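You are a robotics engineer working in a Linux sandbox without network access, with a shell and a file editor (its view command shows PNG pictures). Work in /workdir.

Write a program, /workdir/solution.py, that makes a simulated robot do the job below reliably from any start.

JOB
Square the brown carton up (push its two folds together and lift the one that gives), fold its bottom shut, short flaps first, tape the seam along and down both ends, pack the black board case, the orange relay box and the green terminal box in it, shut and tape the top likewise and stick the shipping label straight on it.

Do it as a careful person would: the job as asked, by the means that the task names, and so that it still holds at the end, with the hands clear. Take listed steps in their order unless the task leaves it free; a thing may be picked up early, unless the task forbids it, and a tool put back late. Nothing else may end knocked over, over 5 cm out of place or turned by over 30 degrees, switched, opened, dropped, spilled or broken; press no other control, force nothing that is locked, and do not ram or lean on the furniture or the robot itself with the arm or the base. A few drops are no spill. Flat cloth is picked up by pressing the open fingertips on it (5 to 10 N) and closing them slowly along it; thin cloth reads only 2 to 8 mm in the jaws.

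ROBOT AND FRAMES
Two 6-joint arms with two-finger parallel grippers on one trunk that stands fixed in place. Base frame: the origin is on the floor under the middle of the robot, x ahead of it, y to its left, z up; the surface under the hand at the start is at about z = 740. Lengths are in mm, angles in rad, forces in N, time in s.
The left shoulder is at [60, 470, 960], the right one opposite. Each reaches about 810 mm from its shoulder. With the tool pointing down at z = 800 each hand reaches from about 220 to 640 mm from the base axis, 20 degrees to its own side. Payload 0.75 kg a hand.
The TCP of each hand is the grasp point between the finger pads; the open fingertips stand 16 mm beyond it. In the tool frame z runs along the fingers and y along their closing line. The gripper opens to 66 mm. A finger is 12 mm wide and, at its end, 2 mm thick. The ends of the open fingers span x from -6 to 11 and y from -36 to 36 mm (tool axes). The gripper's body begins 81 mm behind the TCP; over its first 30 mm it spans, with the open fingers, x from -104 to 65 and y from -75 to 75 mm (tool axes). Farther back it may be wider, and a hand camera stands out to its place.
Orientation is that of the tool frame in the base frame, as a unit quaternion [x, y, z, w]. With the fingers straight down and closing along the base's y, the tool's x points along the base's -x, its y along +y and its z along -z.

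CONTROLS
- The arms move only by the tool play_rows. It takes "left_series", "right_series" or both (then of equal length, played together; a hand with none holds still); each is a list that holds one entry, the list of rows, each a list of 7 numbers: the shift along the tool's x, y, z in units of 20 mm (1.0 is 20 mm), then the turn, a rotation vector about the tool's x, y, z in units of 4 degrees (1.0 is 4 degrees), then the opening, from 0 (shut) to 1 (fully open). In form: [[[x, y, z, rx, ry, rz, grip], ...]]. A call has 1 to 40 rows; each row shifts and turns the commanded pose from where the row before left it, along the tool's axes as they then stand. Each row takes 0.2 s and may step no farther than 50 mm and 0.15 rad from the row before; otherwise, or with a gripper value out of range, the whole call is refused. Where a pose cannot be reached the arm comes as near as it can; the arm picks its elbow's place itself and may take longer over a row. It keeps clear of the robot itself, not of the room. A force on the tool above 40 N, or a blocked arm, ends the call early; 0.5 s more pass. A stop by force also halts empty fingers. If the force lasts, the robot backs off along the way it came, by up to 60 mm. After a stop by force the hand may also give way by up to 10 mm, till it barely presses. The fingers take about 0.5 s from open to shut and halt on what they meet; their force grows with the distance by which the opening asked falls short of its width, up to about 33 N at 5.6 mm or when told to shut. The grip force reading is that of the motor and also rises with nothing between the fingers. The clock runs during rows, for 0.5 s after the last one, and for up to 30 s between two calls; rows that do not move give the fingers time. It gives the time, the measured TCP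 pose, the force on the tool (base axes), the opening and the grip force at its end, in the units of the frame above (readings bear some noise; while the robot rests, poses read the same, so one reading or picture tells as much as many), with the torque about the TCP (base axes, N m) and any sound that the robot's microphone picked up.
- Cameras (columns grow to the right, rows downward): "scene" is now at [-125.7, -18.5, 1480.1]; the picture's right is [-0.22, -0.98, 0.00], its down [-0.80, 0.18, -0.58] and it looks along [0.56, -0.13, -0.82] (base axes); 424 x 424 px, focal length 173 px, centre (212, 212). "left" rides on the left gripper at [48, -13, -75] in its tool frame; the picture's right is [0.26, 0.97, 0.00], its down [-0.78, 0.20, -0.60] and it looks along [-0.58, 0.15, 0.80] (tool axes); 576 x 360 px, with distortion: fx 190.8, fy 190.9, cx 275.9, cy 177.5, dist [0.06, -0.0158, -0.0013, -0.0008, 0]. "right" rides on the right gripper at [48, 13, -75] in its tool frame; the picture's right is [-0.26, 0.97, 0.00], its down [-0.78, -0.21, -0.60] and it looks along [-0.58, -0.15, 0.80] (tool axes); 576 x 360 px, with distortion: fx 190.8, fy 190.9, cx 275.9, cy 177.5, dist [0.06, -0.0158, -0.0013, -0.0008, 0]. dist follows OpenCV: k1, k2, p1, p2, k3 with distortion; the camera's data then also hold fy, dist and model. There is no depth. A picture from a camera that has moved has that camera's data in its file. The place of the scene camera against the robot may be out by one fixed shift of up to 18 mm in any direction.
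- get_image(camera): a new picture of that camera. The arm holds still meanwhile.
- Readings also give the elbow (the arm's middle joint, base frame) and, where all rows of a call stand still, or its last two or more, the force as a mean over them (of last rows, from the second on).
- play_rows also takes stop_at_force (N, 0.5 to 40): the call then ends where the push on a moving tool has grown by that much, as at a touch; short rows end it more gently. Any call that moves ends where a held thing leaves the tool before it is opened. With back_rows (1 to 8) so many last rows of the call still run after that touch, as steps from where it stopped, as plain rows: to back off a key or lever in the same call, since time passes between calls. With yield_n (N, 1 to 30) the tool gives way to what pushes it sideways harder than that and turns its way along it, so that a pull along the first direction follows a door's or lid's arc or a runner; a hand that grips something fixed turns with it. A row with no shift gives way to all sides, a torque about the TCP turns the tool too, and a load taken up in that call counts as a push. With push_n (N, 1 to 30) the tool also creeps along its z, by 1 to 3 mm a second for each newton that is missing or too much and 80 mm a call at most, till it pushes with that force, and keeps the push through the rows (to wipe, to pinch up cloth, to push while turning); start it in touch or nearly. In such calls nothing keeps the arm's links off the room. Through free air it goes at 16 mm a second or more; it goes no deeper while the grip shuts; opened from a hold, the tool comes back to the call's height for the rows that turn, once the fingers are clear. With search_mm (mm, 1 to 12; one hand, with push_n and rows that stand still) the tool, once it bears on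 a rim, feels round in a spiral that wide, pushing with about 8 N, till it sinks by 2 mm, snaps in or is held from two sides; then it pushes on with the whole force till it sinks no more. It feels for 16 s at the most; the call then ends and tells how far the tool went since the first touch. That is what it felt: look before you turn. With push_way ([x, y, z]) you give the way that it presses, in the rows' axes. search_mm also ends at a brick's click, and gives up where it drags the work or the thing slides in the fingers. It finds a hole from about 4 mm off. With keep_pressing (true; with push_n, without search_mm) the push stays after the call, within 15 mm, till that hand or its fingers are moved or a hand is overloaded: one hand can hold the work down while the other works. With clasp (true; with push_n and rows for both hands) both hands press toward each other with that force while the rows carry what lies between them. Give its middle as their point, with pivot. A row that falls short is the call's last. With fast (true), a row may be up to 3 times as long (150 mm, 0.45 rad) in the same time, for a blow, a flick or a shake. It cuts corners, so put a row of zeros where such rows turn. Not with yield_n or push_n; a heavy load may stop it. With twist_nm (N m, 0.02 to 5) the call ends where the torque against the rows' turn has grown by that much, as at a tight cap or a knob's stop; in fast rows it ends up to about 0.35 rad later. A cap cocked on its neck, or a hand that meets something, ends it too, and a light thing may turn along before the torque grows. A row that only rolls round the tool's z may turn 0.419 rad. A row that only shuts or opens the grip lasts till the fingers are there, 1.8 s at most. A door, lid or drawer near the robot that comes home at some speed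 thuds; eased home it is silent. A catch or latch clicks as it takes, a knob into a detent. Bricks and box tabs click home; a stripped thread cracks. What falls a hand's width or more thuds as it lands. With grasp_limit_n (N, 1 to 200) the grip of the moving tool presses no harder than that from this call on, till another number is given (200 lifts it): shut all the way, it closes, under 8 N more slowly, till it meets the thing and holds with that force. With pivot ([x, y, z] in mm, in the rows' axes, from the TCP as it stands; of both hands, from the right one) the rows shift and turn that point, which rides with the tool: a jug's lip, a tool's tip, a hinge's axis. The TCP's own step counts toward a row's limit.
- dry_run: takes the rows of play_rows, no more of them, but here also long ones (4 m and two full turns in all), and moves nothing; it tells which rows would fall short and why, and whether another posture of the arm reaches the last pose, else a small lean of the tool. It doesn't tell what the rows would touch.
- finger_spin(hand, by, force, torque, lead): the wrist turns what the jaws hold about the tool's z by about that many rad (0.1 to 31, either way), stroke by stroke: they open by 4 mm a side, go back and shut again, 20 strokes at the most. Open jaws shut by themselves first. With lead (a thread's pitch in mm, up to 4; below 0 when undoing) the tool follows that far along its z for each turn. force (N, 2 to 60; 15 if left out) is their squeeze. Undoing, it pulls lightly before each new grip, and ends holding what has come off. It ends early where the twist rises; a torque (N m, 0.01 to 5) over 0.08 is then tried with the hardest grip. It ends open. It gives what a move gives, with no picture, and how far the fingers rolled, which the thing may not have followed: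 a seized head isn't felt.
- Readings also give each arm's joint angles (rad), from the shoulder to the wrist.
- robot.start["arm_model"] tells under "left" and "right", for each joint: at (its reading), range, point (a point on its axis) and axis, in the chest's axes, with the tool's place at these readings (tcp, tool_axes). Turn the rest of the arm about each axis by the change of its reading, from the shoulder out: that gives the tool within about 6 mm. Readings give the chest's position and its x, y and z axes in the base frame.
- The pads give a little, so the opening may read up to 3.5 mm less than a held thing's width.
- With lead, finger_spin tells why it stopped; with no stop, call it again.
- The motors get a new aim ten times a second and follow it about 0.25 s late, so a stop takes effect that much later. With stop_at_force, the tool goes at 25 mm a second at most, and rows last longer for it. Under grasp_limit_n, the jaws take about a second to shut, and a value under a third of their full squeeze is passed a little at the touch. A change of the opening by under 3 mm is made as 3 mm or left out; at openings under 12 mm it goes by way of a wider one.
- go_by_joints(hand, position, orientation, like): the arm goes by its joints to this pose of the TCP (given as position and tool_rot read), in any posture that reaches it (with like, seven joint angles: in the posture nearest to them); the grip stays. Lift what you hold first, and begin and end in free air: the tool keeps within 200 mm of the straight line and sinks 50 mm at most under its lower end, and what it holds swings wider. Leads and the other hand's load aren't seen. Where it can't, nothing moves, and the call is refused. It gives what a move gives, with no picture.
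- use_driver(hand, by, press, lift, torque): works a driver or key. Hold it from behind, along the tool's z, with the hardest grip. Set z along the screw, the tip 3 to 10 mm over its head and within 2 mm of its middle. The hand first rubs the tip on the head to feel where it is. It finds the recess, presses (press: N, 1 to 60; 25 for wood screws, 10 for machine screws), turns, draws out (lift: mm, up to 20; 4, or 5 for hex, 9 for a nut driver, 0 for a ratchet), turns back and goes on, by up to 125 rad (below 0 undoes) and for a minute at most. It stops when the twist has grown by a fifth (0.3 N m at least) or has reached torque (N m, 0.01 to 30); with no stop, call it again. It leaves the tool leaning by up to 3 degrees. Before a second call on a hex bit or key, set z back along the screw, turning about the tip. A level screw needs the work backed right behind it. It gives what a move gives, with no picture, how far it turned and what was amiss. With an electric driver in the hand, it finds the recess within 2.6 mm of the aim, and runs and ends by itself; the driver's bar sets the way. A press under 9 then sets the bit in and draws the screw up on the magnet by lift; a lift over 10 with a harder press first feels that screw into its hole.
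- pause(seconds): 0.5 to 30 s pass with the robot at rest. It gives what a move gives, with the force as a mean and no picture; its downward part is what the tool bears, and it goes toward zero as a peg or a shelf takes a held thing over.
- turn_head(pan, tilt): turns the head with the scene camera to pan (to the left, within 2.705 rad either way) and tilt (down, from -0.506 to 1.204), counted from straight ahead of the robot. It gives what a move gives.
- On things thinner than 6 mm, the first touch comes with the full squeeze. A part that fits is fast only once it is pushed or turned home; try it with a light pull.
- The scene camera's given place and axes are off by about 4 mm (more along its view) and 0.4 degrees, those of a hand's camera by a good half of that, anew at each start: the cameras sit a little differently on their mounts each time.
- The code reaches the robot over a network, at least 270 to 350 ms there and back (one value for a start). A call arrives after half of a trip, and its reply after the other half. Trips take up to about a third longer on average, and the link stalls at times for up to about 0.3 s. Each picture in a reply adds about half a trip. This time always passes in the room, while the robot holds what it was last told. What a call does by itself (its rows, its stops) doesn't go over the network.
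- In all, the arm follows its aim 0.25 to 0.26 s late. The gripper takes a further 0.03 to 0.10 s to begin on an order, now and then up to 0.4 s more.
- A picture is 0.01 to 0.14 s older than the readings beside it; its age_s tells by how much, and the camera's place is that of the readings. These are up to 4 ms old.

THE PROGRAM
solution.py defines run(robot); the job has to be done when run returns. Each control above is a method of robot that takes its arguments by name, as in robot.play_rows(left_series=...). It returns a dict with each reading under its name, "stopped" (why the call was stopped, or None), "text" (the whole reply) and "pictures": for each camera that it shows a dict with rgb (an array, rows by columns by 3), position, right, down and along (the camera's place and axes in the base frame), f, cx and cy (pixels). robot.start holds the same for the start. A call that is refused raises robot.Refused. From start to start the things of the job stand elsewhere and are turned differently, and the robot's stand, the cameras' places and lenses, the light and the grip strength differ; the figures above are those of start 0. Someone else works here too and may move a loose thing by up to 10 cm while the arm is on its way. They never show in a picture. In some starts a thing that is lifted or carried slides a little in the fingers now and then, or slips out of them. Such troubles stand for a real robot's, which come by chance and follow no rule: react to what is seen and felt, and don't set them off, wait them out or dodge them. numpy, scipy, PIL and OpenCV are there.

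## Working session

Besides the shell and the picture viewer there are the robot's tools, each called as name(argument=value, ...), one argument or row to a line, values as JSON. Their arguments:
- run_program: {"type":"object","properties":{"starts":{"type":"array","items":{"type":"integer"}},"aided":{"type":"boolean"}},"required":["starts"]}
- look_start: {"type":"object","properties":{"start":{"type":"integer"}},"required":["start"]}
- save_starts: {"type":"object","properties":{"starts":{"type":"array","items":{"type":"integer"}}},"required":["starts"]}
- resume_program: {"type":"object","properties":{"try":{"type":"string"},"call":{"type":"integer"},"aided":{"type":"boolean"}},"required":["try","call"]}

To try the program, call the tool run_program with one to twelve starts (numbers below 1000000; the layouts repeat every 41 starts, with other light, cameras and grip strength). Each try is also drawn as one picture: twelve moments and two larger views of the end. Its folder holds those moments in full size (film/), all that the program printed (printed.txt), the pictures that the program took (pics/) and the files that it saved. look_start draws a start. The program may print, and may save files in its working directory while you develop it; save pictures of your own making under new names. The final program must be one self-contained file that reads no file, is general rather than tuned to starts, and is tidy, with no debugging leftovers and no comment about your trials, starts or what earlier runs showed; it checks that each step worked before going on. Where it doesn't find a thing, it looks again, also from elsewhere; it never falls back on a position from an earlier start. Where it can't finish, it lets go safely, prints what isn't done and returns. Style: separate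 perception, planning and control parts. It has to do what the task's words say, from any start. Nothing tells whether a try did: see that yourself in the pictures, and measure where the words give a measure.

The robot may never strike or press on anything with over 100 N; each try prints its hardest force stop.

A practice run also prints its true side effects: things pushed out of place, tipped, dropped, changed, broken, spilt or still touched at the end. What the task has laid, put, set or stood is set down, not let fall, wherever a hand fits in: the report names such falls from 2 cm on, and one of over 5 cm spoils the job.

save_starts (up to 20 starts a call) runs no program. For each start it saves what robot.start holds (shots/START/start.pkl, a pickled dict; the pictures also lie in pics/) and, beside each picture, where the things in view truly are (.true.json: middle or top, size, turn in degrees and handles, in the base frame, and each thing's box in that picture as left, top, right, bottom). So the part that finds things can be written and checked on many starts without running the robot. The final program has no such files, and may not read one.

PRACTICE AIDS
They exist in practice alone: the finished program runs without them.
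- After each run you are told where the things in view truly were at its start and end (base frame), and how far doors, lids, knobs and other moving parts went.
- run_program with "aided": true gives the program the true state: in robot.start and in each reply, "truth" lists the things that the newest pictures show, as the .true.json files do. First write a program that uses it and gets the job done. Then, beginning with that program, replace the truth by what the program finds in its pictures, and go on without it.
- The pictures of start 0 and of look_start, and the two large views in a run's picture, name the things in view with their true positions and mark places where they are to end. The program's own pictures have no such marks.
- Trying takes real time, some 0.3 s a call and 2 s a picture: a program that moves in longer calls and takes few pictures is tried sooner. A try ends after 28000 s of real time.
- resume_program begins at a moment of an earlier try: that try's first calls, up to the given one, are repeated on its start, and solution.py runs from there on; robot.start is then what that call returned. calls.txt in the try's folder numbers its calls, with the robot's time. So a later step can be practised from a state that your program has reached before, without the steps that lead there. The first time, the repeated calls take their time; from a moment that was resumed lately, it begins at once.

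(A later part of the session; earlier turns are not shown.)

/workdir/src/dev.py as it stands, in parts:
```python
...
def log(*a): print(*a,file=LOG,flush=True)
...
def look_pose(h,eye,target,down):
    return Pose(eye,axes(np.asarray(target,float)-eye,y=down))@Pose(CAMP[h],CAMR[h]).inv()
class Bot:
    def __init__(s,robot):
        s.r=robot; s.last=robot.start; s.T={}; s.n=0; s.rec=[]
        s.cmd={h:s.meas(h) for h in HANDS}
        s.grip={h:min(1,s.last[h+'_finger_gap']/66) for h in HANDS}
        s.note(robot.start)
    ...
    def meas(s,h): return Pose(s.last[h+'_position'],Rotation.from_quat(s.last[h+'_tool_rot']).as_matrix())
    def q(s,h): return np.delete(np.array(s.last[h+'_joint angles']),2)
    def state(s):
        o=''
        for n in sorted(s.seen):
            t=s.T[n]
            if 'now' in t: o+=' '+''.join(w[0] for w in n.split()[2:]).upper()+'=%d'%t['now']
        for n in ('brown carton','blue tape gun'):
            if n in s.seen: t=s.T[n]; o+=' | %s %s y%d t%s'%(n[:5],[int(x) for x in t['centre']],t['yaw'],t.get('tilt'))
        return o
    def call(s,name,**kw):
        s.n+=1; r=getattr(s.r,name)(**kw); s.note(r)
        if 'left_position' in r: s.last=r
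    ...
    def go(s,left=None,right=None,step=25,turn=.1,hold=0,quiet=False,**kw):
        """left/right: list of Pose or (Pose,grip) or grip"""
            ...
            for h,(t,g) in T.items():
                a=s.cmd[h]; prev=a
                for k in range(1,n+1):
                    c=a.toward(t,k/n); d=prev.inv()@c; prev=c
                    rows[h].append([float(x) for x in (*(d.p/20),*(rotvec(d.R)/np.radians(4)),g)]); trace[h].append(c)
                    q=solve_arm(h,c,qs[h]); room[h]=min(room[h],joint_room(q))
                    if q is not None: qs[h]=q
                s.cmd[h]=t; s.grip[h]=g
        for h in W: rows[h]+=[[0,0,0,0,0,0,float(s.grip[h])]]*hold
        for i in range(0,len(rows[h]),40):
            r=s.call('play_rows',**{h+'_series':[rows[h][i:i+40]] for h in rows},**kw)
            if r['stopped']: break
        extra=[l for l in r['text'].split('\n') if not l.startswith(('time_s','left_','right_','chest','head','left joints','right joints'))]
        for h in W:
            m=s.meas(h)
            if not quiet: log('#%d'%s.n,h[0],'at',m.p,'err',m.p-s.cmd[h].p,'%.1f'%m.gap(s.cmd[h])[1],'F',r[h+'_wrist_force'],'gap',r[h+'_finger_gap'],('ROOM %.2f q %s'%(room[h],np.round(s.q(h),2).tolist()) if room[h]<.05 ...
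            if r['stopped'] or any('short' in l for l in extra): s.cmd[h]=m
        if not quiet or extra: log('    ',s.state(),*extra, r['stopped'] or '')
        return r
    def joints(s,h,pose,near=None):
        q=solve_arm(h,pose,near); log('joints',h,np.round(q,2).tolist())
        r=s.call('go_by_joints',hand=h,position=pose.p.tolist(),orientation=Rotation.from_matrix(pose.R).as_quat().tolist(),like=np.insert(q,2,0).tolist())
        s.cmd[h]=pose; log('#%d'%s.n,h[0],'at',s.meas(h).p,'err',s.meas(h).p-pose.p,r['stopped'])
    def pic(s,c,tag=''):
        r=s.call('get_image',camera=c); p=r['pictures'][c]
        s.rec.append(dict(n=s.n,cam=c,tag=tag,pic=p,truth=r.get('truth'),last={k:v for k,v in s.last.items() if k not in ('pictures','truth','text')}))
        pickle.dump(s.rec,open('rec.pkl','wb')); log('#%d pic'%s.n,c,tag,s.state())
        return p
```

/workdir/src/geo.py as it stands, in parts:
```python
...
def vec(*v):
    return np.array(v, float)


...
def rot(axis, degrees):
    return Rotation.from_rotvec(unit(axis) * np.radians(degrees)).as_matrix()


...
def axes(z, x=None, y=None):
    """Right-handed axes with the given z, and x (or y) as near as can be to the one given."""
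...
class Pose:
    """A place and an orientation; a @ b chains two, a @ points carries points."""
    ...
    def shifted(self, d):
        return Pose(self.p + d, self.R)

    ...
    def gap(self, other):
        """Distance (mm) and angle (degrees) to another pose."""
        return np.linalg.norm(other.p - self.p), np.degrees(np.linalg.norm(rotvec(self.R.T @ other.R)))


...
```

```bash
cd /workdir; ./lg | sed -E 's/ [BFLR][BT]F=-?[0-9]+//g' | cut -c1-200; python3 v/show.py last 4 .8
```

```text
19:02:20
runs/007_start7
#1 l at [366.5  54.7 817.2] err [1.2 0.7 4.1] 0.9 F [-0.3, 1.0, 4.0] gap 0.0 
#1 r at [ 465.1 -355.9  815.2] err [-3.   2.1  0.2] 0.5 F [-7.7, 0.2, 0.7] gap 0.0 
      BW=178 LW=2 | brown [399, -81, 742] y-76 t0 | blue  [416, -430, 769] y6 t0 
#2 l at [365.9  55.7 764.4] err [0.6 1.7 1.3] 0.3 F [-3.7, 5.2, 5.2] gap 0.0 
#2 r at [ 475.3 -337.   788.2] err [ 7.2 21.  23.2] 2.8 F [-6.1, 4.8, 27.2] gap 0.0 
      BW=178 LW=2 | brown [399, -81, 742] y-76 t0 | blue  [421, -415, 793] y2 t24 
#3 l at [366.4  55.1 757.7] err [1.1 1.1 1.6] 0.2 F [-4.7, 4.9, 5.6] gap 0.0 
#3 r at [ 477.1 -335.5  785.7] err [ 9.  22.5 27.7] 3.2 F [-10.2, 3.3, 35.8] gap 0.0 
      BW=178 LW=2 | brown [399, -81, 742] y-76 t0 | blue  [422, -411, 800] y0 t31 
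#4 l at [366.1  55.2 754.7] err [0.8 1.2 3.6] 0.4 F [2.4, -1.6, -2.2] gap 0.0 
#4 r at [ 478.7 -334.5  786.2] err [10.6 23.5 33.2] 3.2 F [0.9, 0.3, 0.6] gap 0.0 
      BW=178 LW=2 | brown [399, -81, 742] y-76 t0 | blue  [420, -437, 772] y6 t5 stops so far: 1, the hardest at 40 N stopped in row 3 (right hand): the force on the tool passed its limit at 40 N (the
#5 l at [366.7  53.6 754.6] err [ 1.4 -0.4  8.5] 0.6 F [-5.3, 8.3, 12.6] gap 0.0 
#5 r at [ 475.2 -346.2  762.9] err [ 7.1 11.8 14.9] 2.1 F [5.6, 3.8, 18.7] gap 0.0 
      BW=178 LW=2 | brown [399, -81, 742] y-76 t0 | blue  [417, -453, 772] y7 t9 stops so far: 1, the hardest at 40 N 
#6 l at [367.8  52.  754.4] err [ 2.5 -2.  13.3] 1.2 F [-10.1, 13.9, 20.9] gap 0.0 
#6 r at [ 476.1 -346.2  762.4] err [ 8.  11.8 19.4] 2.2 F [-0.3, 2.8, 26.4] gap 0.0 
      BW=178 LW=2 | brown [399, -81, 742] y-76 t0 | blue  [417, -453, 773] y7 t9 stops so far: 1, the hardest at 40 N 
#7 l at [367.2  52.6 754.7] err [ 1.9 -1.4  3.6] 0.6 F [2.2, -2.2, -0.4] gap 0.0 
#7 r at [ 475.4 -346.   763.2] err [ 7.3 12.  10.2] 2.1 F [7.0, 5.2, 11.3] gap 0.0 
      BW=178 LW=2 | brown [399, -81, 742] y-76 t0 | blue  [417, -453, 772] y7 t9 stops so far: 1, the hardest at 40 N 
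#8 pic left   BW=178 LW=2 | brown [399, -81, 742] y-76 t0 | blue  [417, -453, 772] y7 t9
#9 pic right   BW=178 LW=2 RW=2 | brown [399, -81, 742] y-76 t0 | blue  [417, -454, 772] y7 t9
#10 l at [369.6  37.6 754.8] err [-0.1  1.   3.7] 0.4 F [-5.0, 5.4, 4.3] gap 0.0 
#10 r at [ 467.  -343.4  757.7] err [ 2.8 -0.9  4.7] 0.7 F [1.6, 0.8, 4.0] gap 0.0 
      BW=178 LW=2 RW=2 | brown [399, -81, 742] y-76 t0 | blue  [417, -462, 769] y8 t0 stops so far: 1, the hardest at 40 N 
#11 l at [370.6  36.1 754.7] err [0.4 1.5 3.6] 0.5 F [-4.8, 5.3, 3.7] gap 0.0 
#11 r at [ 465.5 -338.5  757.3] err [ 2.8 -1.9  3.3] 0.5 F [2.5, -1.2, 3.4] gap 0.0 
      BW=178 LW=2 RW=2 | brown [399, -80, 742] y-76 t0 | blue  [417, -462, 769] y8 t0 stops so far: 1, the hardest at 40 N 
#12 l at [370.7  36.  754.6] err [0.5 1.4 3.5] 0.5 F [-4.0, 5.5, 4.5] gap 0.0 
#12 r at [ 465.3 -338.6  756.8] err [ 4.  -7.8  1.8] 0.7 F [3.4, -2.9, 4.6] gap 0.0 
      BW=178 LW=2 RW=2 | brown [399, -80, 742] y-76 t0 | blue  [417, -462, 769] y8 t0 stops so far: 1, the hardest at 40 N 
#13 l at [370.8  36.  754.5] err [0.6 1.4 3.4] 0.5 F [-4.8, 5.3, 4.5] gap 0.0 
#13 r at [ 465.4 -338.6  756.8] err [  5.3 -12.6  -0.2] 1.2 F [7.1, -5.1, 2.8] gap 0.0 
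      BW=178 LW=2 RW=2 | brown [399, -80, 742] y-76 t0 | blue  [417, -462, 769] y8 t0 stops so far: 1, the hardest at 40 N 
#14 l at [371.9  36.8 754.6] err [1.7 2.2 3.5] 0.5 F [-4.7, 6.0, 3.8] gap 0.0 
#14 r at [ 464.9 -338.1  756.7] err [  5.8 -16.   -3.3] 1.6 F [10.5, -4.4, -1.7] gap 0.0 
      BW=178 LW=2 RW=2 | brown [399, -79, 742] y-76 t0 | blue  [417, -462, 769] y8 t0 stops so far: 1, the hardest at 40 N 
#15 l at [373.8  38.4 754.2] err [3.6 3.8 3.1] 0.5 F [-3.4, 6.4, 5.0] gap 0.0 
#15 r at [ 462.4 -337.3  756.8] err [  3.3 -15.2  -8.2] 1.4 F [10.3, -3.0, -8.6] gap 0.0 
      BW=178 LW=2 RW=2 | brown [400, -78, 742] y-77 t0 | blue  [417, -462, 769] y8 t0 stops so far: 1, the hardest at 40 N 
#16 l at [373.9  38.3 754.2] err [3.7 3.7 3.1] 0.5 F [-2.6, 5.8, 5.0] gap 0.0 
#16 r at [ 461.7 -337.3  766.4] err [  2.6 -15.2  -8.6] 1.4 F [10.0, -4.0, -6.7] gap 0.0 
      BW=178 LW=2 RW=2 | brown [400, -78, 745] y-77 t1 | blue  [417, -462, 769] y8 t0 stops so far: 1, the hardest at 40 N 
#17 l at [373.9  38.3 754.1] err [3.7 3.7 3. ] 0.5 F [-3.6, 6.1, 5.4] gap 0.0 
#17 r at [ 461.  -336.2  781. ] err [  2.4 -16.   -9. ] 1.6 F [8.3, -3.2, -6.4] gap 0.0 
      BW=178 LW=2 RW=2 | brown [400, -78, 749] y-77 t4 | blue  [417, -462, 769] y8 t0 stops so far: 1, the hardest at 40 N 
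#18 pic left   BW=178 LW=2 RW=2 | brown [400, -78, 749] y-77 t4 | blue  [417, -462, 769] y8 t0
#19 pic right   BW=178 LW=2 RW=2 | brown [400, -78, 749] y-77 t4 | blue  [417, -462, 769] y8 t0
#20 pic scene   BW=178 LW=2 RW=2 | brown [400, -78, 749] y-77 t4 | blue  [417, -462, 769] y8 t0
#21 l at [374.   38.3 754.1] err [3.8 3.7 3. ] 0.5 F [-3.6, 6.8, 6.4] gap 0.0 
#21 r at [ 459.5 -334.7  796.6] err [  1.9 -18.5  -9.7] 1.8 F [4.5, -5.1, -6.8] gap 0.0 
      BW=178 LW=2 RW=2 | brown [400, -77, 754] y-77 t6 | blue  [417, -462, 769] y8 t0 stops so far: 1, the hardest at 40 N 
#22 l at [374.   38.3 754.1] err [3.8 3.7 3. ] 0.4 F [-4.3, 6.3, 6.0] gap 0.0 
#22 r at [ 458.9 -331.4  819.4] err [  3.9 -25.9 -10.6] 2.6 F [1.6, -9.0, -5.6] gap 0.0 
      BW=178 LW=2 RW=2 | brown [399, -76, 761] y-77 t10 | blue  [417, -462, 769] y8 t0 stops so far: 1, the hardest at 40 N 
#23 l at [374.   38.4 754. ] err [3.8 3.8 2.9] 0.6 F [-3.7, 7.1, 5.5] gap 0.0 
#23 r at [ 460.3 -325.6  843.3] err [  9.  -34.6  -8.2] 3.4 F [3.3, -11.2, -3.6] gap 0.0 
      BW=178 LW=2 RW=2 | brown [400, -75, 768] y-77 t13 | blue  [417, -462, 769] y8 t0 stops so far: 1, the hardest at 40 N 
#24 l at [374.2  38.7 754. ] err [4.  4.1 2.9] 0.7 F [-3.7, 8.7, 7.6] gap 0.0 
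#24 r at [ 462.7 -319.6  862.8] err [ 15.8 -46.6  -7.1] 4.7 F [3.4, -15.9, -0.3] gap 0.0 
      BW=178 LW=2 RW=2 | brown [401, -73, 773] y-76 t16 | blue  [417, -462, 769] y8 t0 stops so far: 1, the hardest at 40 N 
#25 pic scene   BW=178 LW=2 RW=2 | brown [401, -73, 773] y-76 t16 | blue  [417, -462, 769] y8 t0
#26 l at [374.4  39.2 754.4] err [4.2 4.6 3.3] 1.3 F [-1.3, 3.4, 1.8] gap 0.0 
#26 r at [ 467.6 -313.7  879.2] err [ 25.9 -61.5  -5.7] 6.5 F [1.3, -0.3, 0.6] gap 0.0 
      BW=178 LW=2 RW=2 | brown [402, -70, 778] y-75 t19 | blue  [417, -462, 769] y8 t0 stops so far: 2, the hardest at 40 N stopped in row 5 (right hand): the arm was blocked; the commanded pose is no
#27 l at [382.8  45.  754.6] err [12.6 10.4  3.5] 1.6 F [1.2, -0.2, 0.5] gap 0.0 
#27 r at [ 470.6 -305.1  892. ] err [ 34.6 -75.9  -4. ] 7.8 F [4.0, 0.6, 2.4] gap 0.0 
      BW=177 LW=2 RW=2 | brown [408, -64, 782] y-76 t21 | blue  [417, -462, 769] y8 t0 stops so far: 3, the hardest at 40 N stopped in row 12 (right hand): the arm was blocked; the commanded pose is n
#28 l at [384.6  47.6 754.2] err [14.4 13.   3.1] 2.6 F [-0.1, -0.4, -1.8] gap 0.0 
#28 r at [ 473.1 -300.2  896.2] err [ 43.3 -95.5  -6.6] 9.2 F [3.3, 0.6, 1.1] gap 0.0 
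      BW=177 LW=2 RW=2 | brown [410, -61, 783] y-76 t22 | blue  [417, -462, 769] y8 t0 stops so far: 4, the hardest at 40 N stopped in row 12 (right hand): the arm was blocked; the commanded pose is n
#29 l at [387.1  51.4 754.3] err [16.9 16.8  3.2] 2.7 F [0.3, -0.3, -1.6] gap 0.0 
#29 r at [ 476.2 -294.9  900.5] err [  52.7 -115.4   -4.5] 10.8 F [3.4, 0.9, 1.1] gap 0.0 
      BW=177 LW=2 RW=2 | brown [413, -56, 784] y-75 t22 | blue  [417, -462, 769] y8 t0 stops so far: 5, the hardest at 40 N stopped in row 12 (right hand): the arm was blocked; the commanded pose is n
#30 pic scene   BW=177 LW=2 RW=2 | brown [413, -57, 783] y-75 t22 | blue  [417, -462, 769] y8 t0
#31 l at [390.9  54.6 754.2] err [20.7 20.   3.1] 3.0 F [1.2, -0.5, -0.6] gap 0.0 
#31 r at [ 479.  -291.4  902. ] err [  61.8 -137.2   -0.8] 12.3 F [2.8, 0.3, 1.0] gap 0.0 
      BW=177 LW=2 RW=2 | brown [417, -53, 784] y-75 t23 | blue  [417, -462, 769] y8 t0 stops so far: 6, the hardest at 40 N stopped in row 12 (right hand): the arm was blocked; the commanded pose is n
#32 l at [393.2  57.3 754.5] err [23.  22.7  3.4] 3.2 F [0.5, -0.1, -1.5] gap 0.0 
#32 r at [ 482.8 -287.7  904.1] err [  71.7 -158.     8.1] 13.9 F [6.2, 1.0, 2.0] gap 0.0 
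      BW=177 LW=2 RW=2 | brown [420, -50, 785] y-75 t23 | blue  [417, -462, 769] y8 t0 stops so far: 7, the hardest at 40 N stopped in row 11 (right hand): the arm was blocked; the commanded pose is n
#33 pic left   BW=177 LW=2 RW=2 | brown [420, -50, 784] y-75 t23 | blue  [417, -462, 769] y8 t0
#34 pic right   BW=177 LW=2 RW=2 | brown [420, -50, 784] y-75 t23 | blue  [417, -462, 769] y8 t0
#35 pic scene   BW=177 LW=2 RW=2 | brown [420, -50, 784] y-75 t23 | blue  [417, -462, 769] y8 t0
#36 r at [ 446.8 -282.4  936. ] err [-1.9 -2.  -9. ] 1.4 F [3.3, 0.9, -4.7] gap 0.0 
      BW=178 LW=2 RW=2 | brown [412, -64, 742] y-81 t0 stops so far: 7, the hardest at 40 N 
#37 pic scene   BW=178 LW=2 RW=2 | brown [412, -64, 742] y-81 t0
#39 pic scene   BW=178 LW=2 RW=2 | brown [412, -64, 742] y-81 t0
runs/007_start7 12
```

View /workdir/v/a.png

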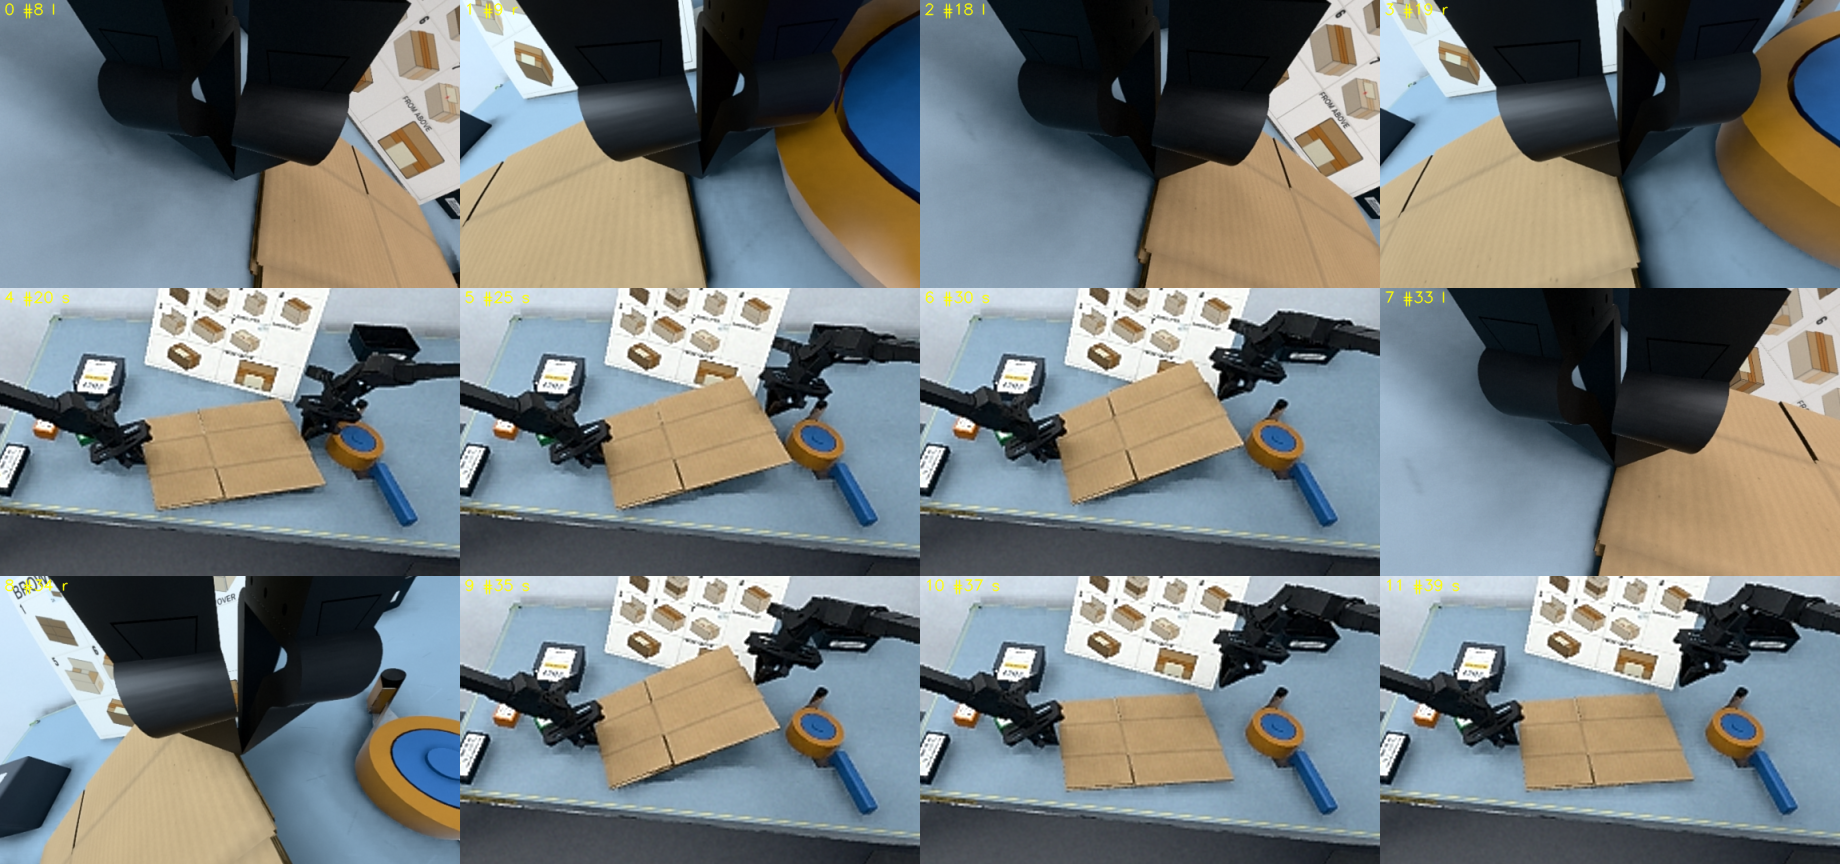

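```bash
cd /workdir; grep -o 'stopped in row.*' runs/007_start7/log.txt | head -2 | cut -c1-420
python3 - <<'E'
import re
s=open('/workdir/src/dev.py').read()
s=s.replace("""if not l.startswith(('time_s','left_','right_','chest','head','left joints','right joints'))]""","""if not l.startswith(('time_s','left_','right_','chest','head','left joints','right joints','stops so far','stopped in'))]""")
a=s.index("        for h in W:\n            m=s.meas(h)"); b=s.index("    def joints")
s=s[:a]+'''        o='#%d'%s.n
        for h in W:
            m=s.meas(h); I=lambda v:'('+' '.join('%.0f'%x for x in v)+')'
            o+=' %s%s e%s%.0f F%s'%(h[0].upper(),I(m.p),I(m.p-s.cmd[h].p),m.gap(s.cmd[h])[1],I(r[h+'_wrist_force']))+(' g%.1f'%r[h+'_finger_gap'] if 0.3<r[h+'_finger_gap']<65 else '')+(' ROOM %.2f q%s'%(room[h],np.round(s.q(h),2).tolist()) if room[h]<.05 else '')
            if r['stopped'] or any('short' in l for l in extra) or 'push_n' in kw: s.cmd[h]=m
        if not quiet or extra or r['stopped']: log(o,s.state(),*[e[:200] for e in extra],(r['stopped'] or '')[:70])
        return r
'''+s[b:]
s=s.replace("""            if 'now' in t: o+=' '+''.join(w[0] for w in n.split()[2:]).upper()+'=%d'%t['now']""","""            if 'now' in t and n!='brown carton back wall' and (abs(t['now'])>3 or n=='brown carton left wall'): o+=' '+''.join(w[0] for w in n.split()[2:]).upper().rstrip('F')+('=%.1f' if 'wall' in n else '=%.0f')%t['now']""")
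s=s.replace("""if n in s.seen: t=s.T[n]; o+=' | %s %s y%d t%s'%(n[:5],[int(x) for x in t['centre']],t['yaw'],t.get('tilt'))""","""if n in s.seen:
                t=s.T[n]; d=' |%s %s y%d t%s'%(n.split()[-1],[int(x) for x in t['centre']],t['yaw'],t.get('tilt'))
                if s.said.get(n)!=d: o+=d
                s.said[n]=d""")
s=s.replace("s.rec=[]","s.rec=[]; s.said={}")
s+='''
def tip(p,z,x=None,y=None,at=(2,0,16)):
    R=axes(z,x=x,y=y); return Pose(p-R@vec(*at),R)
'''
open('/workdir/src/dev.py','w').write(s)
E
cat > exp/e4.py <<'E'
def run(robot):
    b=Bot(robot)
    def flat():
        t=b.T['brown carton']; return Pose([*t['centre'][:2],740],rot(Z,t['yaw']))
    def L(C,s,z,til=35): v=C.R[:,1]; return tip(C@vec(s,0,z),rot(v,-til)@-Z,x=-v)
    def Rr(C,s,z,til=20): v=C.R[:,1]; return tip(C@vec(s,0,z),rot(v,til)@-Z,x=-v)
    C=flat()
    b.go(left=(L(C,-50,60),0),right=(Rr(C,150,60),0),step=40)
    b.go(left=L(C,-50,-2),right=Rr(C,150,1),step=10,hold=2)
    D=Pose([340,10,740],rot(Z,-90))
    b.go(left=L(D,-50,-2),right=Rr(D,150,1),step=10,hold=2)
    b.go(left=L(D,-50,50),right=Rr(D,150,50),step=20)
    b.pic('scene')
    for name,tl,tr,zl,zr in (('vert',0,0,-2,0),('tilt',35,35,-2,0),('tilt hi',35,35,-2,8)):
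        C=flat(); log(name)
        b.go(left=L(C,-125,50,tl),right=Rr(C,275,50,tr),step=30,quiet=True)
        b.go(left=L(C,-125,zl,tl),right=Rr(C,275,zr,tr),step=15,hold=1)
        for d in (0,10,20,30,40):
            r=b.go(left=L(C,-110+d*.7,zl,tl),right=Rr(C,260-d,zr,tr),step=5,hold=2)
            if r['stopped']: break
        b.pic('right');b.pic('left')
        for z in (15,30):
            r=b.go(right=Rr(C,260-d,zr+z,tr),step=5,hold=2)
        b.go(right=Rr(C,260-d,zr,tr),step=5,quiet=True)
        b.go(left=L(C,-125,zl,tl),right=Rr(C,275,zr,tr),step=10)
        b.go(left=L(C,-125,50,tl),right=Rr(C,275,50,tr),step=30,quiet=True)
        b.pic('scene')
E
./mk exp/e4.py
```

```text
stopped in row 3 (right hand): the force on the tool passed its limit at 40 N (the readings are from after the stop); the commanded pose is now the measured one stopped in row 3 (right hand): the force on the tool passed its limit at 40 N (the readings are from after the stop); the commanded pose is now the measured one
stopped in row 5 (right hand): the arm was blocked; the commanded pose is now the measured one stopped in row 5 (right hand): the arm was blocked; the commanded pose is now the measured one
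19:03:47
```

run_program(
  starts=[7],
  aided=true,
)

```text
start 7: the program ran to its end; ended at 70 s after 45 calls; force stops 3, the hardest at 45 N; side effects: sp carton is still touched; picture: runs/008_start7/film.png
truly, at the start (base frame, mm): brown carton middle [399.0, -81.0, 742.0], turned -76.0 degrees; black board case middle [317.0, 337.0, 753.0], turned 176.0 degrees; brown carton inside top [358.0, -91.0, 818.0], turned -76.0 degrees; orange relay box middle [457.0, 278.0, 757.0], turned -7.0 degrees; green terminal box middle [439.0, 171.0, 755.0], turned 124.0 degrees; shipping label middle [572.0, 174.0, 815.0], turned -93.0 degrees; label feeder middle [598.0, 173.0, 777.0], turned -93.0 degrees; brown carton left bottom flap middle [310.0, -67.0, 748.0], turned to 0.0 degrees (shut 90.0, open 0.0); brown carton front bottom flap middle [315.0, -102.0, 742.0], turned to 0.0 degrees (shut 90.0, open 0.0); brown carton left wall middle [390.0, -47.0, 748.0], turned to 2.0 degrees (shut 90.0, open 0.0); brown carton back bottom flap middle [351.0, -247.0, 751.0], turned to 0.0 degrees (shut 90.0, open 0.0); brown carton left top flap middle [470.0, -27.0, 748.0], turned to 0.0 degrees (shut 90.0, open 0.0); brown carton back wall middle [435.0, -227.0, 751.0], turned to 178.0 degrees (shut 90.0, open 0.0); brown carton front top flap middle [483.0, -60.0, 742.0], turned to 0.0 degrees (shut 90.0, open 0.0); brown carton back top flap middle [519.0, -206.0, 751.0], turned to 0.0 degrees (shut 90.0, open 0.0)
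truly, at the end (base frame, mm): brown carton middle [355.0, 41.0, 770.0], turned -91.0 degrees; black board case middle [317.0, 337.0, 753.0], turned 176.0 degrees; brown carton inside top [312.0, 31.0, 846.0], turned -91.0 degrees; orange relay box middle [457.0, 278.0, 757.0], turned -7.0 degrees; green terminal box middle [438.0, 189.0, 755.0], turned 123.0 degrees; shipping label middle [572.0, 174.0, 815.0], turned -93.0 degrees; brown carton left wall middle [355.0, 75.0, 781.0], turned to 2.0 degrees (shut 90.0, open 0.0); brown carton left top flap middle [438.0, 74.0, 782.0], turned to 0.0 degrees (shut 90.0, open 0.0); brown carton left bottom flap middle [273.0, 76.0, 781.0], turned to -0.1 degrees (shut 90.0, open 0.0); brown carton right wall middle [353.0, -143.0, 749.0], turned to 2.0 degrees (shut 90.0, open 0.0); brown carton front bottom flap middle [269.0, 42.0, 770.0], turned to 0.5 degrees (shut 90.0, open 0.0); brown carton back wall middle [353.0, -109.0, 760.0], turned to 178.0 degrees (shut 90.0, open 0.0); brown carton right bottom flap middle [270.0, -142.0, 749.0], turned to 0.4 degrees (shut 90.0, open 0.0); brown carton back top flap middle [439.0, -110.0, 760.0], turned to 0.0 degrees (shut 90.0, open 0.0); blue tape gun middle [416.0, -430.0, 769.0], turned 6.0 degrees; brown carton back bottom flap middle [267.0, -108.0, 760.0], turned to 0.0 degrees (shut 90.0, open 0.0)
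truly, parts that move: brown carton left bottom flap turns from 90 (shut) to 0 (open) degrees: 0 at the start, -0.1 to 0 on the way, -0.1 at the end; brown carton front bottom flap turns from 90 (shut) to 0 (open) degrees: 0 at the start, 0 to 0.5 on the way, 0.5 at the end; brown carton left wall turns from 90 (shut) to 0 (open) degrees: 2 at the start, 2 to 2 on the way, 2 at the end; brown carton back bottom flap turns from 90 (shut) to 0 (open) degrees: 0 at the start, 0 to 0 on the way, 0 at the end; brown carton left top flap turns from 90 (shut) to 0 (open) degrees: 0 at the start, 0 to 0 on the way, 0 at the end; brown carton back wall turns from 90 (shut) to 0 (open) degrees: 178 at the start, 178 to 178 on the way, 178 at the end; brown carton front top flap turns from 90 (shut) to 0 (open) degrees: 0 at the start, 0 to 0.1 on the way, 0.1 at the end; brown carton back top flap turns from 90 (shut) to 0 (open) degrees: 0 at the start, 0 to 0 on the way, 0 at the end
```

```bash
cd /workdir; ./lg | cut -c1-250; python3 v/show.py last 4 .8
```

```text
19:05:42
runs/008_start7
#1 L(386 -20 814) e(-1 3 0)1 F(-6 7 4) R(435 -230 816) e(-4 1 1)0 F(-7 -2 2)  LW=2.0 |carton [399, -81, 742] y-76 t0 |gun [416, -430, 769] y6 t0 
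#2 L(390 -25 762) e(3 -2 11)1 F(-8 12 15) R(439 -228 768) e(1 3 12)1 F(-7 -6 20)  LW=2.0 |carton [400, -82, 742] y-76 t0 
#3 L(352 60 764) e(10 -9 12)2 F(5 -7 8) R(367 -153 769) e(25 -8 13)3 F(8 -4 12)  LW=2.0 |carton [354, -1, 742] y-86 t0 
#4 L(343 70 794) e(1 1 -9)1 F(6 -6 -7) R(340 -145 798) e(-3 0 -7)1 F(4 3 -7)  LW=2.0 |carton [347, 4, 742] y-88 t0 
#5 pic scene   LW=2.0
vert
#7 L(347 128 758) e(3 -1 4)1 F(-1 2 3) R(360 -266 761) e(1 5 5)1 F(1 1 4)  LW=2.0 
#8 L(349 123 756) e(4 9 2)1 F(-10 16 10) R(357 -259 759) e(-1 -3 3)0 F(-7 -8 3)  LW=2.0 |carton [347, 7, 742] y-88 t0 
#9 L(350 123 756) e(4 16 2)2 F(-13 22 15) R(359 -258 758) e(1 -13 2)1 F(-10 -16 11)  LW=2.0 |carton [348, 7, 742] y-88 t0 
#10 L(352 124 756) e(6 24 2)3 F(2 -1 0) R(363 -258 758) e(6 -23 2)2 F(3 2 1)  LW=2.0 |carton [349, 7, 742] y-87 t0 stopped in row 4 (left hand): the force on the tool passed its limit a
#11 pic right   LW=2.0
#12 pic left   LW=2.0
#13 R(357 -256 760) e(-1 -20 -11)3 F(2 -8 -8)  LW=2.0 |carton [349, 9, 743] y-89 t0 
#14 R(356 -255 775) e(-1 -19 -11)3 F(0 -9 -7)  LW=2.0 |carton [349, 10, 747] y-89 t2 
#16 L(355 130 756) e(11 1 2)1 F(10 -6 3) R(356 -262 756) e(-2 9 0)1 F(6 10 -2)  LW=2.0 |carton [352, 13, 742] y-88 t0 
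#18 pic scene   LW=2.0
tilt
#20 L(347 144 756) e(-2 -3 5)1 F(-6 8 10) R(360 -270 755) e(-4 1 2)1 F(-6 -2 5)  LW=2.0 
#21 L(354 136 756) e(4 4 5)1 F(-9 14 15) R(360 -257 756) e(-3 -1 2)0 F(-8 -7 11)  LW=2.0 
#22 L(356 131 756) e(6 6 5)1 F(-9 16 15) R(363 -254 756) e(-0 -8 2)1 F(-9 -12 12)  LW=2.0 
#23 L(358 130 756) e(8 12 5)1 F(-14 26 24) R(363 -254 755) e(0 -18 2)1 F(-16 -24 23)  LW=2.0 |carton [354, 13, 742] y-89 t0 
#24 L(361 131 756) e(11 20 5)2 F(2 -2 -2) R(363 -254 756) e(0 -28 2)1 F(-1 -2 4)  LW=2.0 |carton [356, 13, 742] y-89 t0 stopped in row 3 (right hand): the force on the tool passed its limit 
#25 pic right   LW=2.0 |carton [356, 14, 742] y-89 t0
#26 pic left   LW=2.0 |carton [357, 14, 742] y-89 t0
#27 R(367 -247 757) e(5 -21 -11)3 F(-0 -12 -7)  LW=2.0 |carton [362, 20, 742] y-89 t0 
#28 R(369 -245 772) e(7 -19 -11)3 F(4 -9 -8)  LW=2.0 |carton [364, 22, 746] y-89 t2 
#30 L(360 145 756) e(11 -2 5)2 F(9 -5 -1) R(365 -260 756) e(1 11 3)1 F(6 9 1)  LW=2.0 |carton [362, 22, 742] y-89 t0 
#32 pic scene   LW=2.0
tilt hi
#34 L(358 155 756) e(-3 -1 5)1 F(-7 8 12) R(367 -264 762) e(-2 -2 1)1 F(-6 -3 4)  LW=2.0 
#35 L(364 148 756) e(3 7 5)1 F(-8 12 14) R(368 -249 762) e(-1 -2 1)0 F(-5 -2 4)  LW=2.0 
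#36 L(367 144 756) e(5 10 5)1 F(-10 17 16) R(369 -244 762) e(0 -7 0)1 F(-7 -7 8)  LW=2.0 |carton [364, 25, 742] y-89 t0 
#37 L(368 143 756) e(6 16 5)2 F(-2 -1 0) R(375 -244 762) e(6 -17 1)2 F(1 0 2)  LW=2.0 |carton [367, 25, 743] y-88 t0 stopped in row 4 (left hand): the force on the tool passed its limit a
#38 pic right   LW=2.0
#39 pic left   LW=2.0
#40 R(368 -241 766) e(-0 -14 -10)3 F(0 -8 -8)  LW=2.0 |carton [366, 27, 743] y-89 t0 
#41 R(368 -240 780) e(-1 -13 -11)2 F(-1 -7 -8)  LW=2.0 |carton [366, 28, 748] y-89 t3 
#43 L(369 152 756) e(7 -4 5)2 F(8 -7 -0) R(368 -261 758) e(-1 1 -3)1 F(4 2 -4)  LW=2.0 |carton [364, 35, 743] y-90 t1 
#45 pic scene   LW=2.0 |carton [355, 41, 770] y-91 t7
runs/008_start7 10
```

```bash
cd /workdir; cat > exp/e5.py <<'E'
def run(robot):
    b=Bot(robot)
    def flat():
        t=b.T['brown carton']; return Pose([*t['centre'][:2],740],rot(Z,t['yaw']))
    def L(C,s,z,til=35): v=C.R[:,1]; return tip(C@vec(s,0,z),rot(v,-til)@-Z,x=-v)
    def Rr(C,s,z,til=20): v=C.R[:,1]; return tip(C@vec(s,0,z),rot(v,til)@-Z,x=-v)
    C=flat()
    b.go(left=(L(C,-50,60),0),right=(Rr(C,150,60),0),step=40,quiet=True)
    b.go(left=L(C,-50,1),right=Rr(C,150,5),step=10,hold=2,quiet=True)
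    D=Pose([330,0,740],rot(Z,-90))
    b.go(left=L(D,-50,1),right=Rr(D,150,5),step=10,hold=2,quiet=True)
    b.go(left=L(D,-50,50),right=Rr(D,150,50),step=20,quiet=True)
    C=flat()
    P=look_pose('right',C@vec(260,-160,45),C@vec(260,-60,30),Z); b.go(right=[(P.shifted(60*Z),1),P],quiet=True); b.pic('right')
    b.go(right=P.shifted(60*Z),quiet=True)
    for name,tl,tr,zl,zr in (('20',20,20,0,4),('35',35,35,2,8)):
        C=flat(); log(name)
        b.go(left=L(C,-125,50,tl),right=(Rr(C,275,50,tr),0),step=30,quiet=True)
        b.go(left=L(C,-125,zl,tl),right=Rr(C,275,zr,tr),step=15,hold=1,quiet=True)
        b.go(left=L(C,-103,zl,tl),right=Rr(C,245,zr,tr),step=5,hold=2)
        for (hl,hr) in ((20,20),(20,60),(20,120),(60,60),(90,20),(20,20)):
            a=np.degrees(np.arcsin((hr-hl)/370)); k=370*(1-np.cos(np.radians(a)))/2
            for d in (20,38):
                r=b.go(left=L(C,-110+k+d*.7,zl+hl,tl),right=Rr(C,260-k-d,zr+hr,tr),step=5,hold=3,quiet=d==20)
            if b.T['brown carton left wall']['now']>5: break
        b.pic('right');b.pic('left');b.pic('scene')
        if b.T['brown carton left wall']['now']>5: break
        b.go(left=L(C,-103,zl,tl),right=Rr(C,245,zr,tr),step=5,quiet=True)
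        b.go(left=L(C,-130,zl,tl),right=Rr(C,280,zr,tr),step=10,quiet=True)
        b.go(left=L(C,-130,50,tl),right=Rr(C,280,50,tr),step=30,quiet=True)
        b.pic('scene')
E
./mk exp/e5.py
```

```text
19:07:10
```

run_program(
  starts=[7],
  aided=true,
)

```text
start 7: the program ran to its end; ended at 99 s after 45 calls; force stops 0; side effects: sp carton is still touched; sp carton right is still touched; sp carton left is still touched; sp carton back is still touched; picture: runs/009_start7/film.png
truly, at the start (base frame, mm): brown carton middle [399.0, -81.0, 742.0], turned -76.0 degrees; black board case middle [317.0, 337.0, 753.0], turned 176.0 degrees; brown carton inside top [358.0, -91.0, 818.0], turned -76.0 degrees; orange relay box middle [457.0, 278.0, 757.0], turned -7.0 degrees; green terminal box middle [439.0, 171.0, 755.0], turned 124.0 degrees; shipping label middle [572.0, 174.0, 815.0], turned -93.0 degrees; label feeder middle [598.0, 173.0, 777.0], turned -93.0 degrees; brown carton left bottom flap middle [310.0, -67.0, 748.0], turned to 0.0 degrees (shut 90.0, open 0.0); brown carton front bottom flap middle [315.0, -102.0, 742.0], turned to 0.0 degrees (shut 90.0, open 0.0); brown carton left wall middle [390.0, -47.0, 748.0], turned to 2.0 degrees (shut 90.0, open 0.0); brown carton back bottom flap middle [351.0, -247.0, 751.0], turned to 0.0 degrees (shut 90.0, open 0.0); brown carton left top flap middle [470.0, -27.0, 748.0], turned to 0.0 degrees (shut 90.0, open 0.0); brown carton back wall middle [435.0, -227.0, 751.0], turned to 178.0 degrees (shut 90.0, open 0.0); brown carton front top flap middle [483.0, -60.0, 742.0], turned to 0.0 degrees (shut 90.0, open 0.0); brown carton back top flap middle [519.0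, -206.0, 751.0], turned to 0.0 degrees (shut 90.0, open 0.0)
truly, at the end (base frame, mm): brown carton middle [366.0, 1.0, 784.0], turned -92.0 degrees; black board case middle [317.0, 337.0, 753.0], turned 176.0 degrees; brown carton inside top [323.0, -27.0, 855.0], turned -92.0 degrees; orange relay box middle [457.0, 278.0, 757.0], turned -7.0 degrees; green terminal box middle [439.0, 171.0, 755.0], turned 124.0 degrees; shipping label middle [572.0, 174.0, 815.0], turned -93.0 degrees; brown carton left wall middle [367.0, 28.0, 841.0], turned to 31.1 degrees (shut 90.0, open 0.0); brown carton right wall middle [361.0, -176.0, 753.0], turned to 31.1 degrees (shut 90.0, open 0.0); brown carton right bottom flap middle [279.0, -173.0, 753.0], turned to 0.9 degrees (shut 90.0, open 0.0); brown carton left top flap middle [450.0, 25.0, 841.0], turned to 0.0 degrees (shut 90.0, open 0.0); brown carton back wall middle [362.0, -149.0, 810.0], turned to 148.9 degrees (shut 90.0, open 0.0); brown carton left bottom flap middle [285.0, 30.0, 841.0], turned to 0.0 degrees (shut 90.0, open 0.0); brown carton back bottom flap middle [276.0, -146.0, 810.0], turned to 0.0 degrees (shut 90.0, open 0.0); brown carton back top flap middle [448.0, -151.0, 810.0], turned to 0.0 degrees (shut 90.0, open 0.0); brown carton front bottom flap middle [280.0, 4.0, 784.0], turned to 0.1 degrees (shut 90.0, open 0.0); blue tape gun middle [416.0, -430.0, 769.0], turned 6.0 degrees
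truly, parts that move: brown carton left bottom flap turns from 90 (shut) to 0 (open) degrees: 0 at the start, 0 to 0 on the way, 0 at the end; brown carton front bottom flap turns from 90 (shut) to 0 (open) degrees: 0 at the start, 0 to 0.1 on the way, 0.1 at the end; brown carton left wall turns from 90 (shut) to 0 (open) degrees: 2 at the start, 2 to 31.1 on the way, 31.1 at the end; brown carton back bottom flap turns from 90 (shut) to 0 (open) degrees: 0 at the start, 0 to 0 on the way, 0 at the end; brown carton left top flap turns from 90 (shut) to 0 (open) degrees: 0 at the start, 0 to 0 on the way, 0 at the end; brown carton back wall turns from 90 (shut) to 0 (open) degrees: 178 at the start, 148.9 to 178 on the way, 148.9 at the end; brown carton front top flap turns from 90 (shut) to 0 (open) degrees: 0 at the start, 0 to 0.1 on the way, 0.1 at the end; brown carton back top flap turns from 90 (shut) to 0 (open) degrees: 0 at the start, 0 to 0 on the way, 0 at the end
```

```bash
cd /workdir; ./lg | cut -c1-250; python3 v/show.py last 2 1.6 0 1 2 3
```

```text
19:10:02
runs/009_start7
#5 R(273 -263 826) e(3 4 59)1 F(0 1 4)  LW=2.0 |carton [338, -6, 742] y-89 t0 |gun [416, -430, 769] y6 t0 right hand out of reach, approached as far as the arm can: row 11 (row 11: the arm would meet the robot's body; short by 15.0 mm and 0.0 rad) 
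#6 pic right   LW=2.0
20
#10 L(343 113 755) e(5 10 0)1 F(-9 15 7) R(343 -271 757) e(-2 -14 -2)1 F(-7 -13 9)  LW=2.0 |carton [341, -5, 743] y-89 t1 
#12 L(358 117 764) e(19 34 -11)4 F(-7 26 1) R(350 -267 770) e(6 -33 -9)3 F(-4 -23 2)  LW=2.0 |carton [353, -1, 753] y-90 t0 
#14 L(358 116 764) e(20 34 -12)4 F(-8 28 2) R(351 -265 810) e(7 -33 -9)3 F(-7 -24 2)  LW=2.0 |carton [354, -2, 764] y-90 t6 
#16 L(355 109 762) e(17 33 -13)4 F(-8 25 -1) R(355 -259 874) e(11 -33 -5)3 F(-6 -22 6)  LW=2.0 |carton [353, -5, 782] y-88 t17 
#18 L(359 117 803) e(20 34 -12)4 F(-8 26 -0) R(350 -267 811) e(7 -34 -8)3 F(-7 -25 3)  LW=2.0 |carton [354, -1, 792] y-90 t1 
#20 L(363 112 838) e(24 33 -7)4 F(-6 26 4) R(349 -266 771) e(5 -36 -8)3 F(-8 -25 1)  LW=2.0 |carton [356, -4, 805] y-91 t11 
#22 L(358 115 766) e(19 33 -9)3 F(-7 26 2) R(348 -268 770) e(4 -35 -9)3 F(-6 -24 2)  LW=2.0 |carton [353, -2, 754] y-90 t2 
#23 pic right   LW=2.0
#24 pic left   LW=2.0
#25 pic scene   LW=2.0
#29 pic scene   LW=2.0 |carton [348, -3, 742] y-90 t0
35
#32 L(355 116 757) e(5 7 2)1 F(-8 12 10) R(350 -270 760) e(0 -13 -1)1 F(-7 -10 8)  LW=2.0 |carton [352, -2, 742] y-90 t0 
#34 L(370 120 764) e(20 30 -11)3 F(-4 21 1) R(356 -266 772) e(6 -32 -9)3 F(-4 -21 1)  LW=2.0 |carton [365, 2, 750] y-91 t2 
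#36 L(370 119 765) e(20 30 -10)4 F(-8 23 1) R(358 -264 812) e(8 -31 -9)3 F(-4 -21 1)  LW=2.0 |carton [366, 1, 763] y-91 t8 
#38 L(369 113 764) e(19 30 -11)4 F(-6 24 0) R(360 -256 875) e(10 -29 -6)3 F(-5 -20 5)  LW=2.0 |carton [366, -1, 781] y-90 t18 
#40 L(370 120 804) e(20 31 -11)3 F(-6 24 0) R(359 -266 814) e(9 -32 -7)3 F(-6 -24 4)  LW=2.0 |carton [366, 2, 791] y-90 t2 
#42 L(373 111 841) e(23 25 -4)3 F(-5 20 5) R(354 -257 775) e(4 -26 -7)2 F(-7 -20 5)  LW=31.1 RW=31.1 |carton [366, 1, 784] y-92 t23 
#43 pic right   LW=31.1 RW=31.1
#44 pic left   LW=31.1 RW=31.1
#45 pic scene   LW=31.1 RW=31.1
runs/009_start7 8
```

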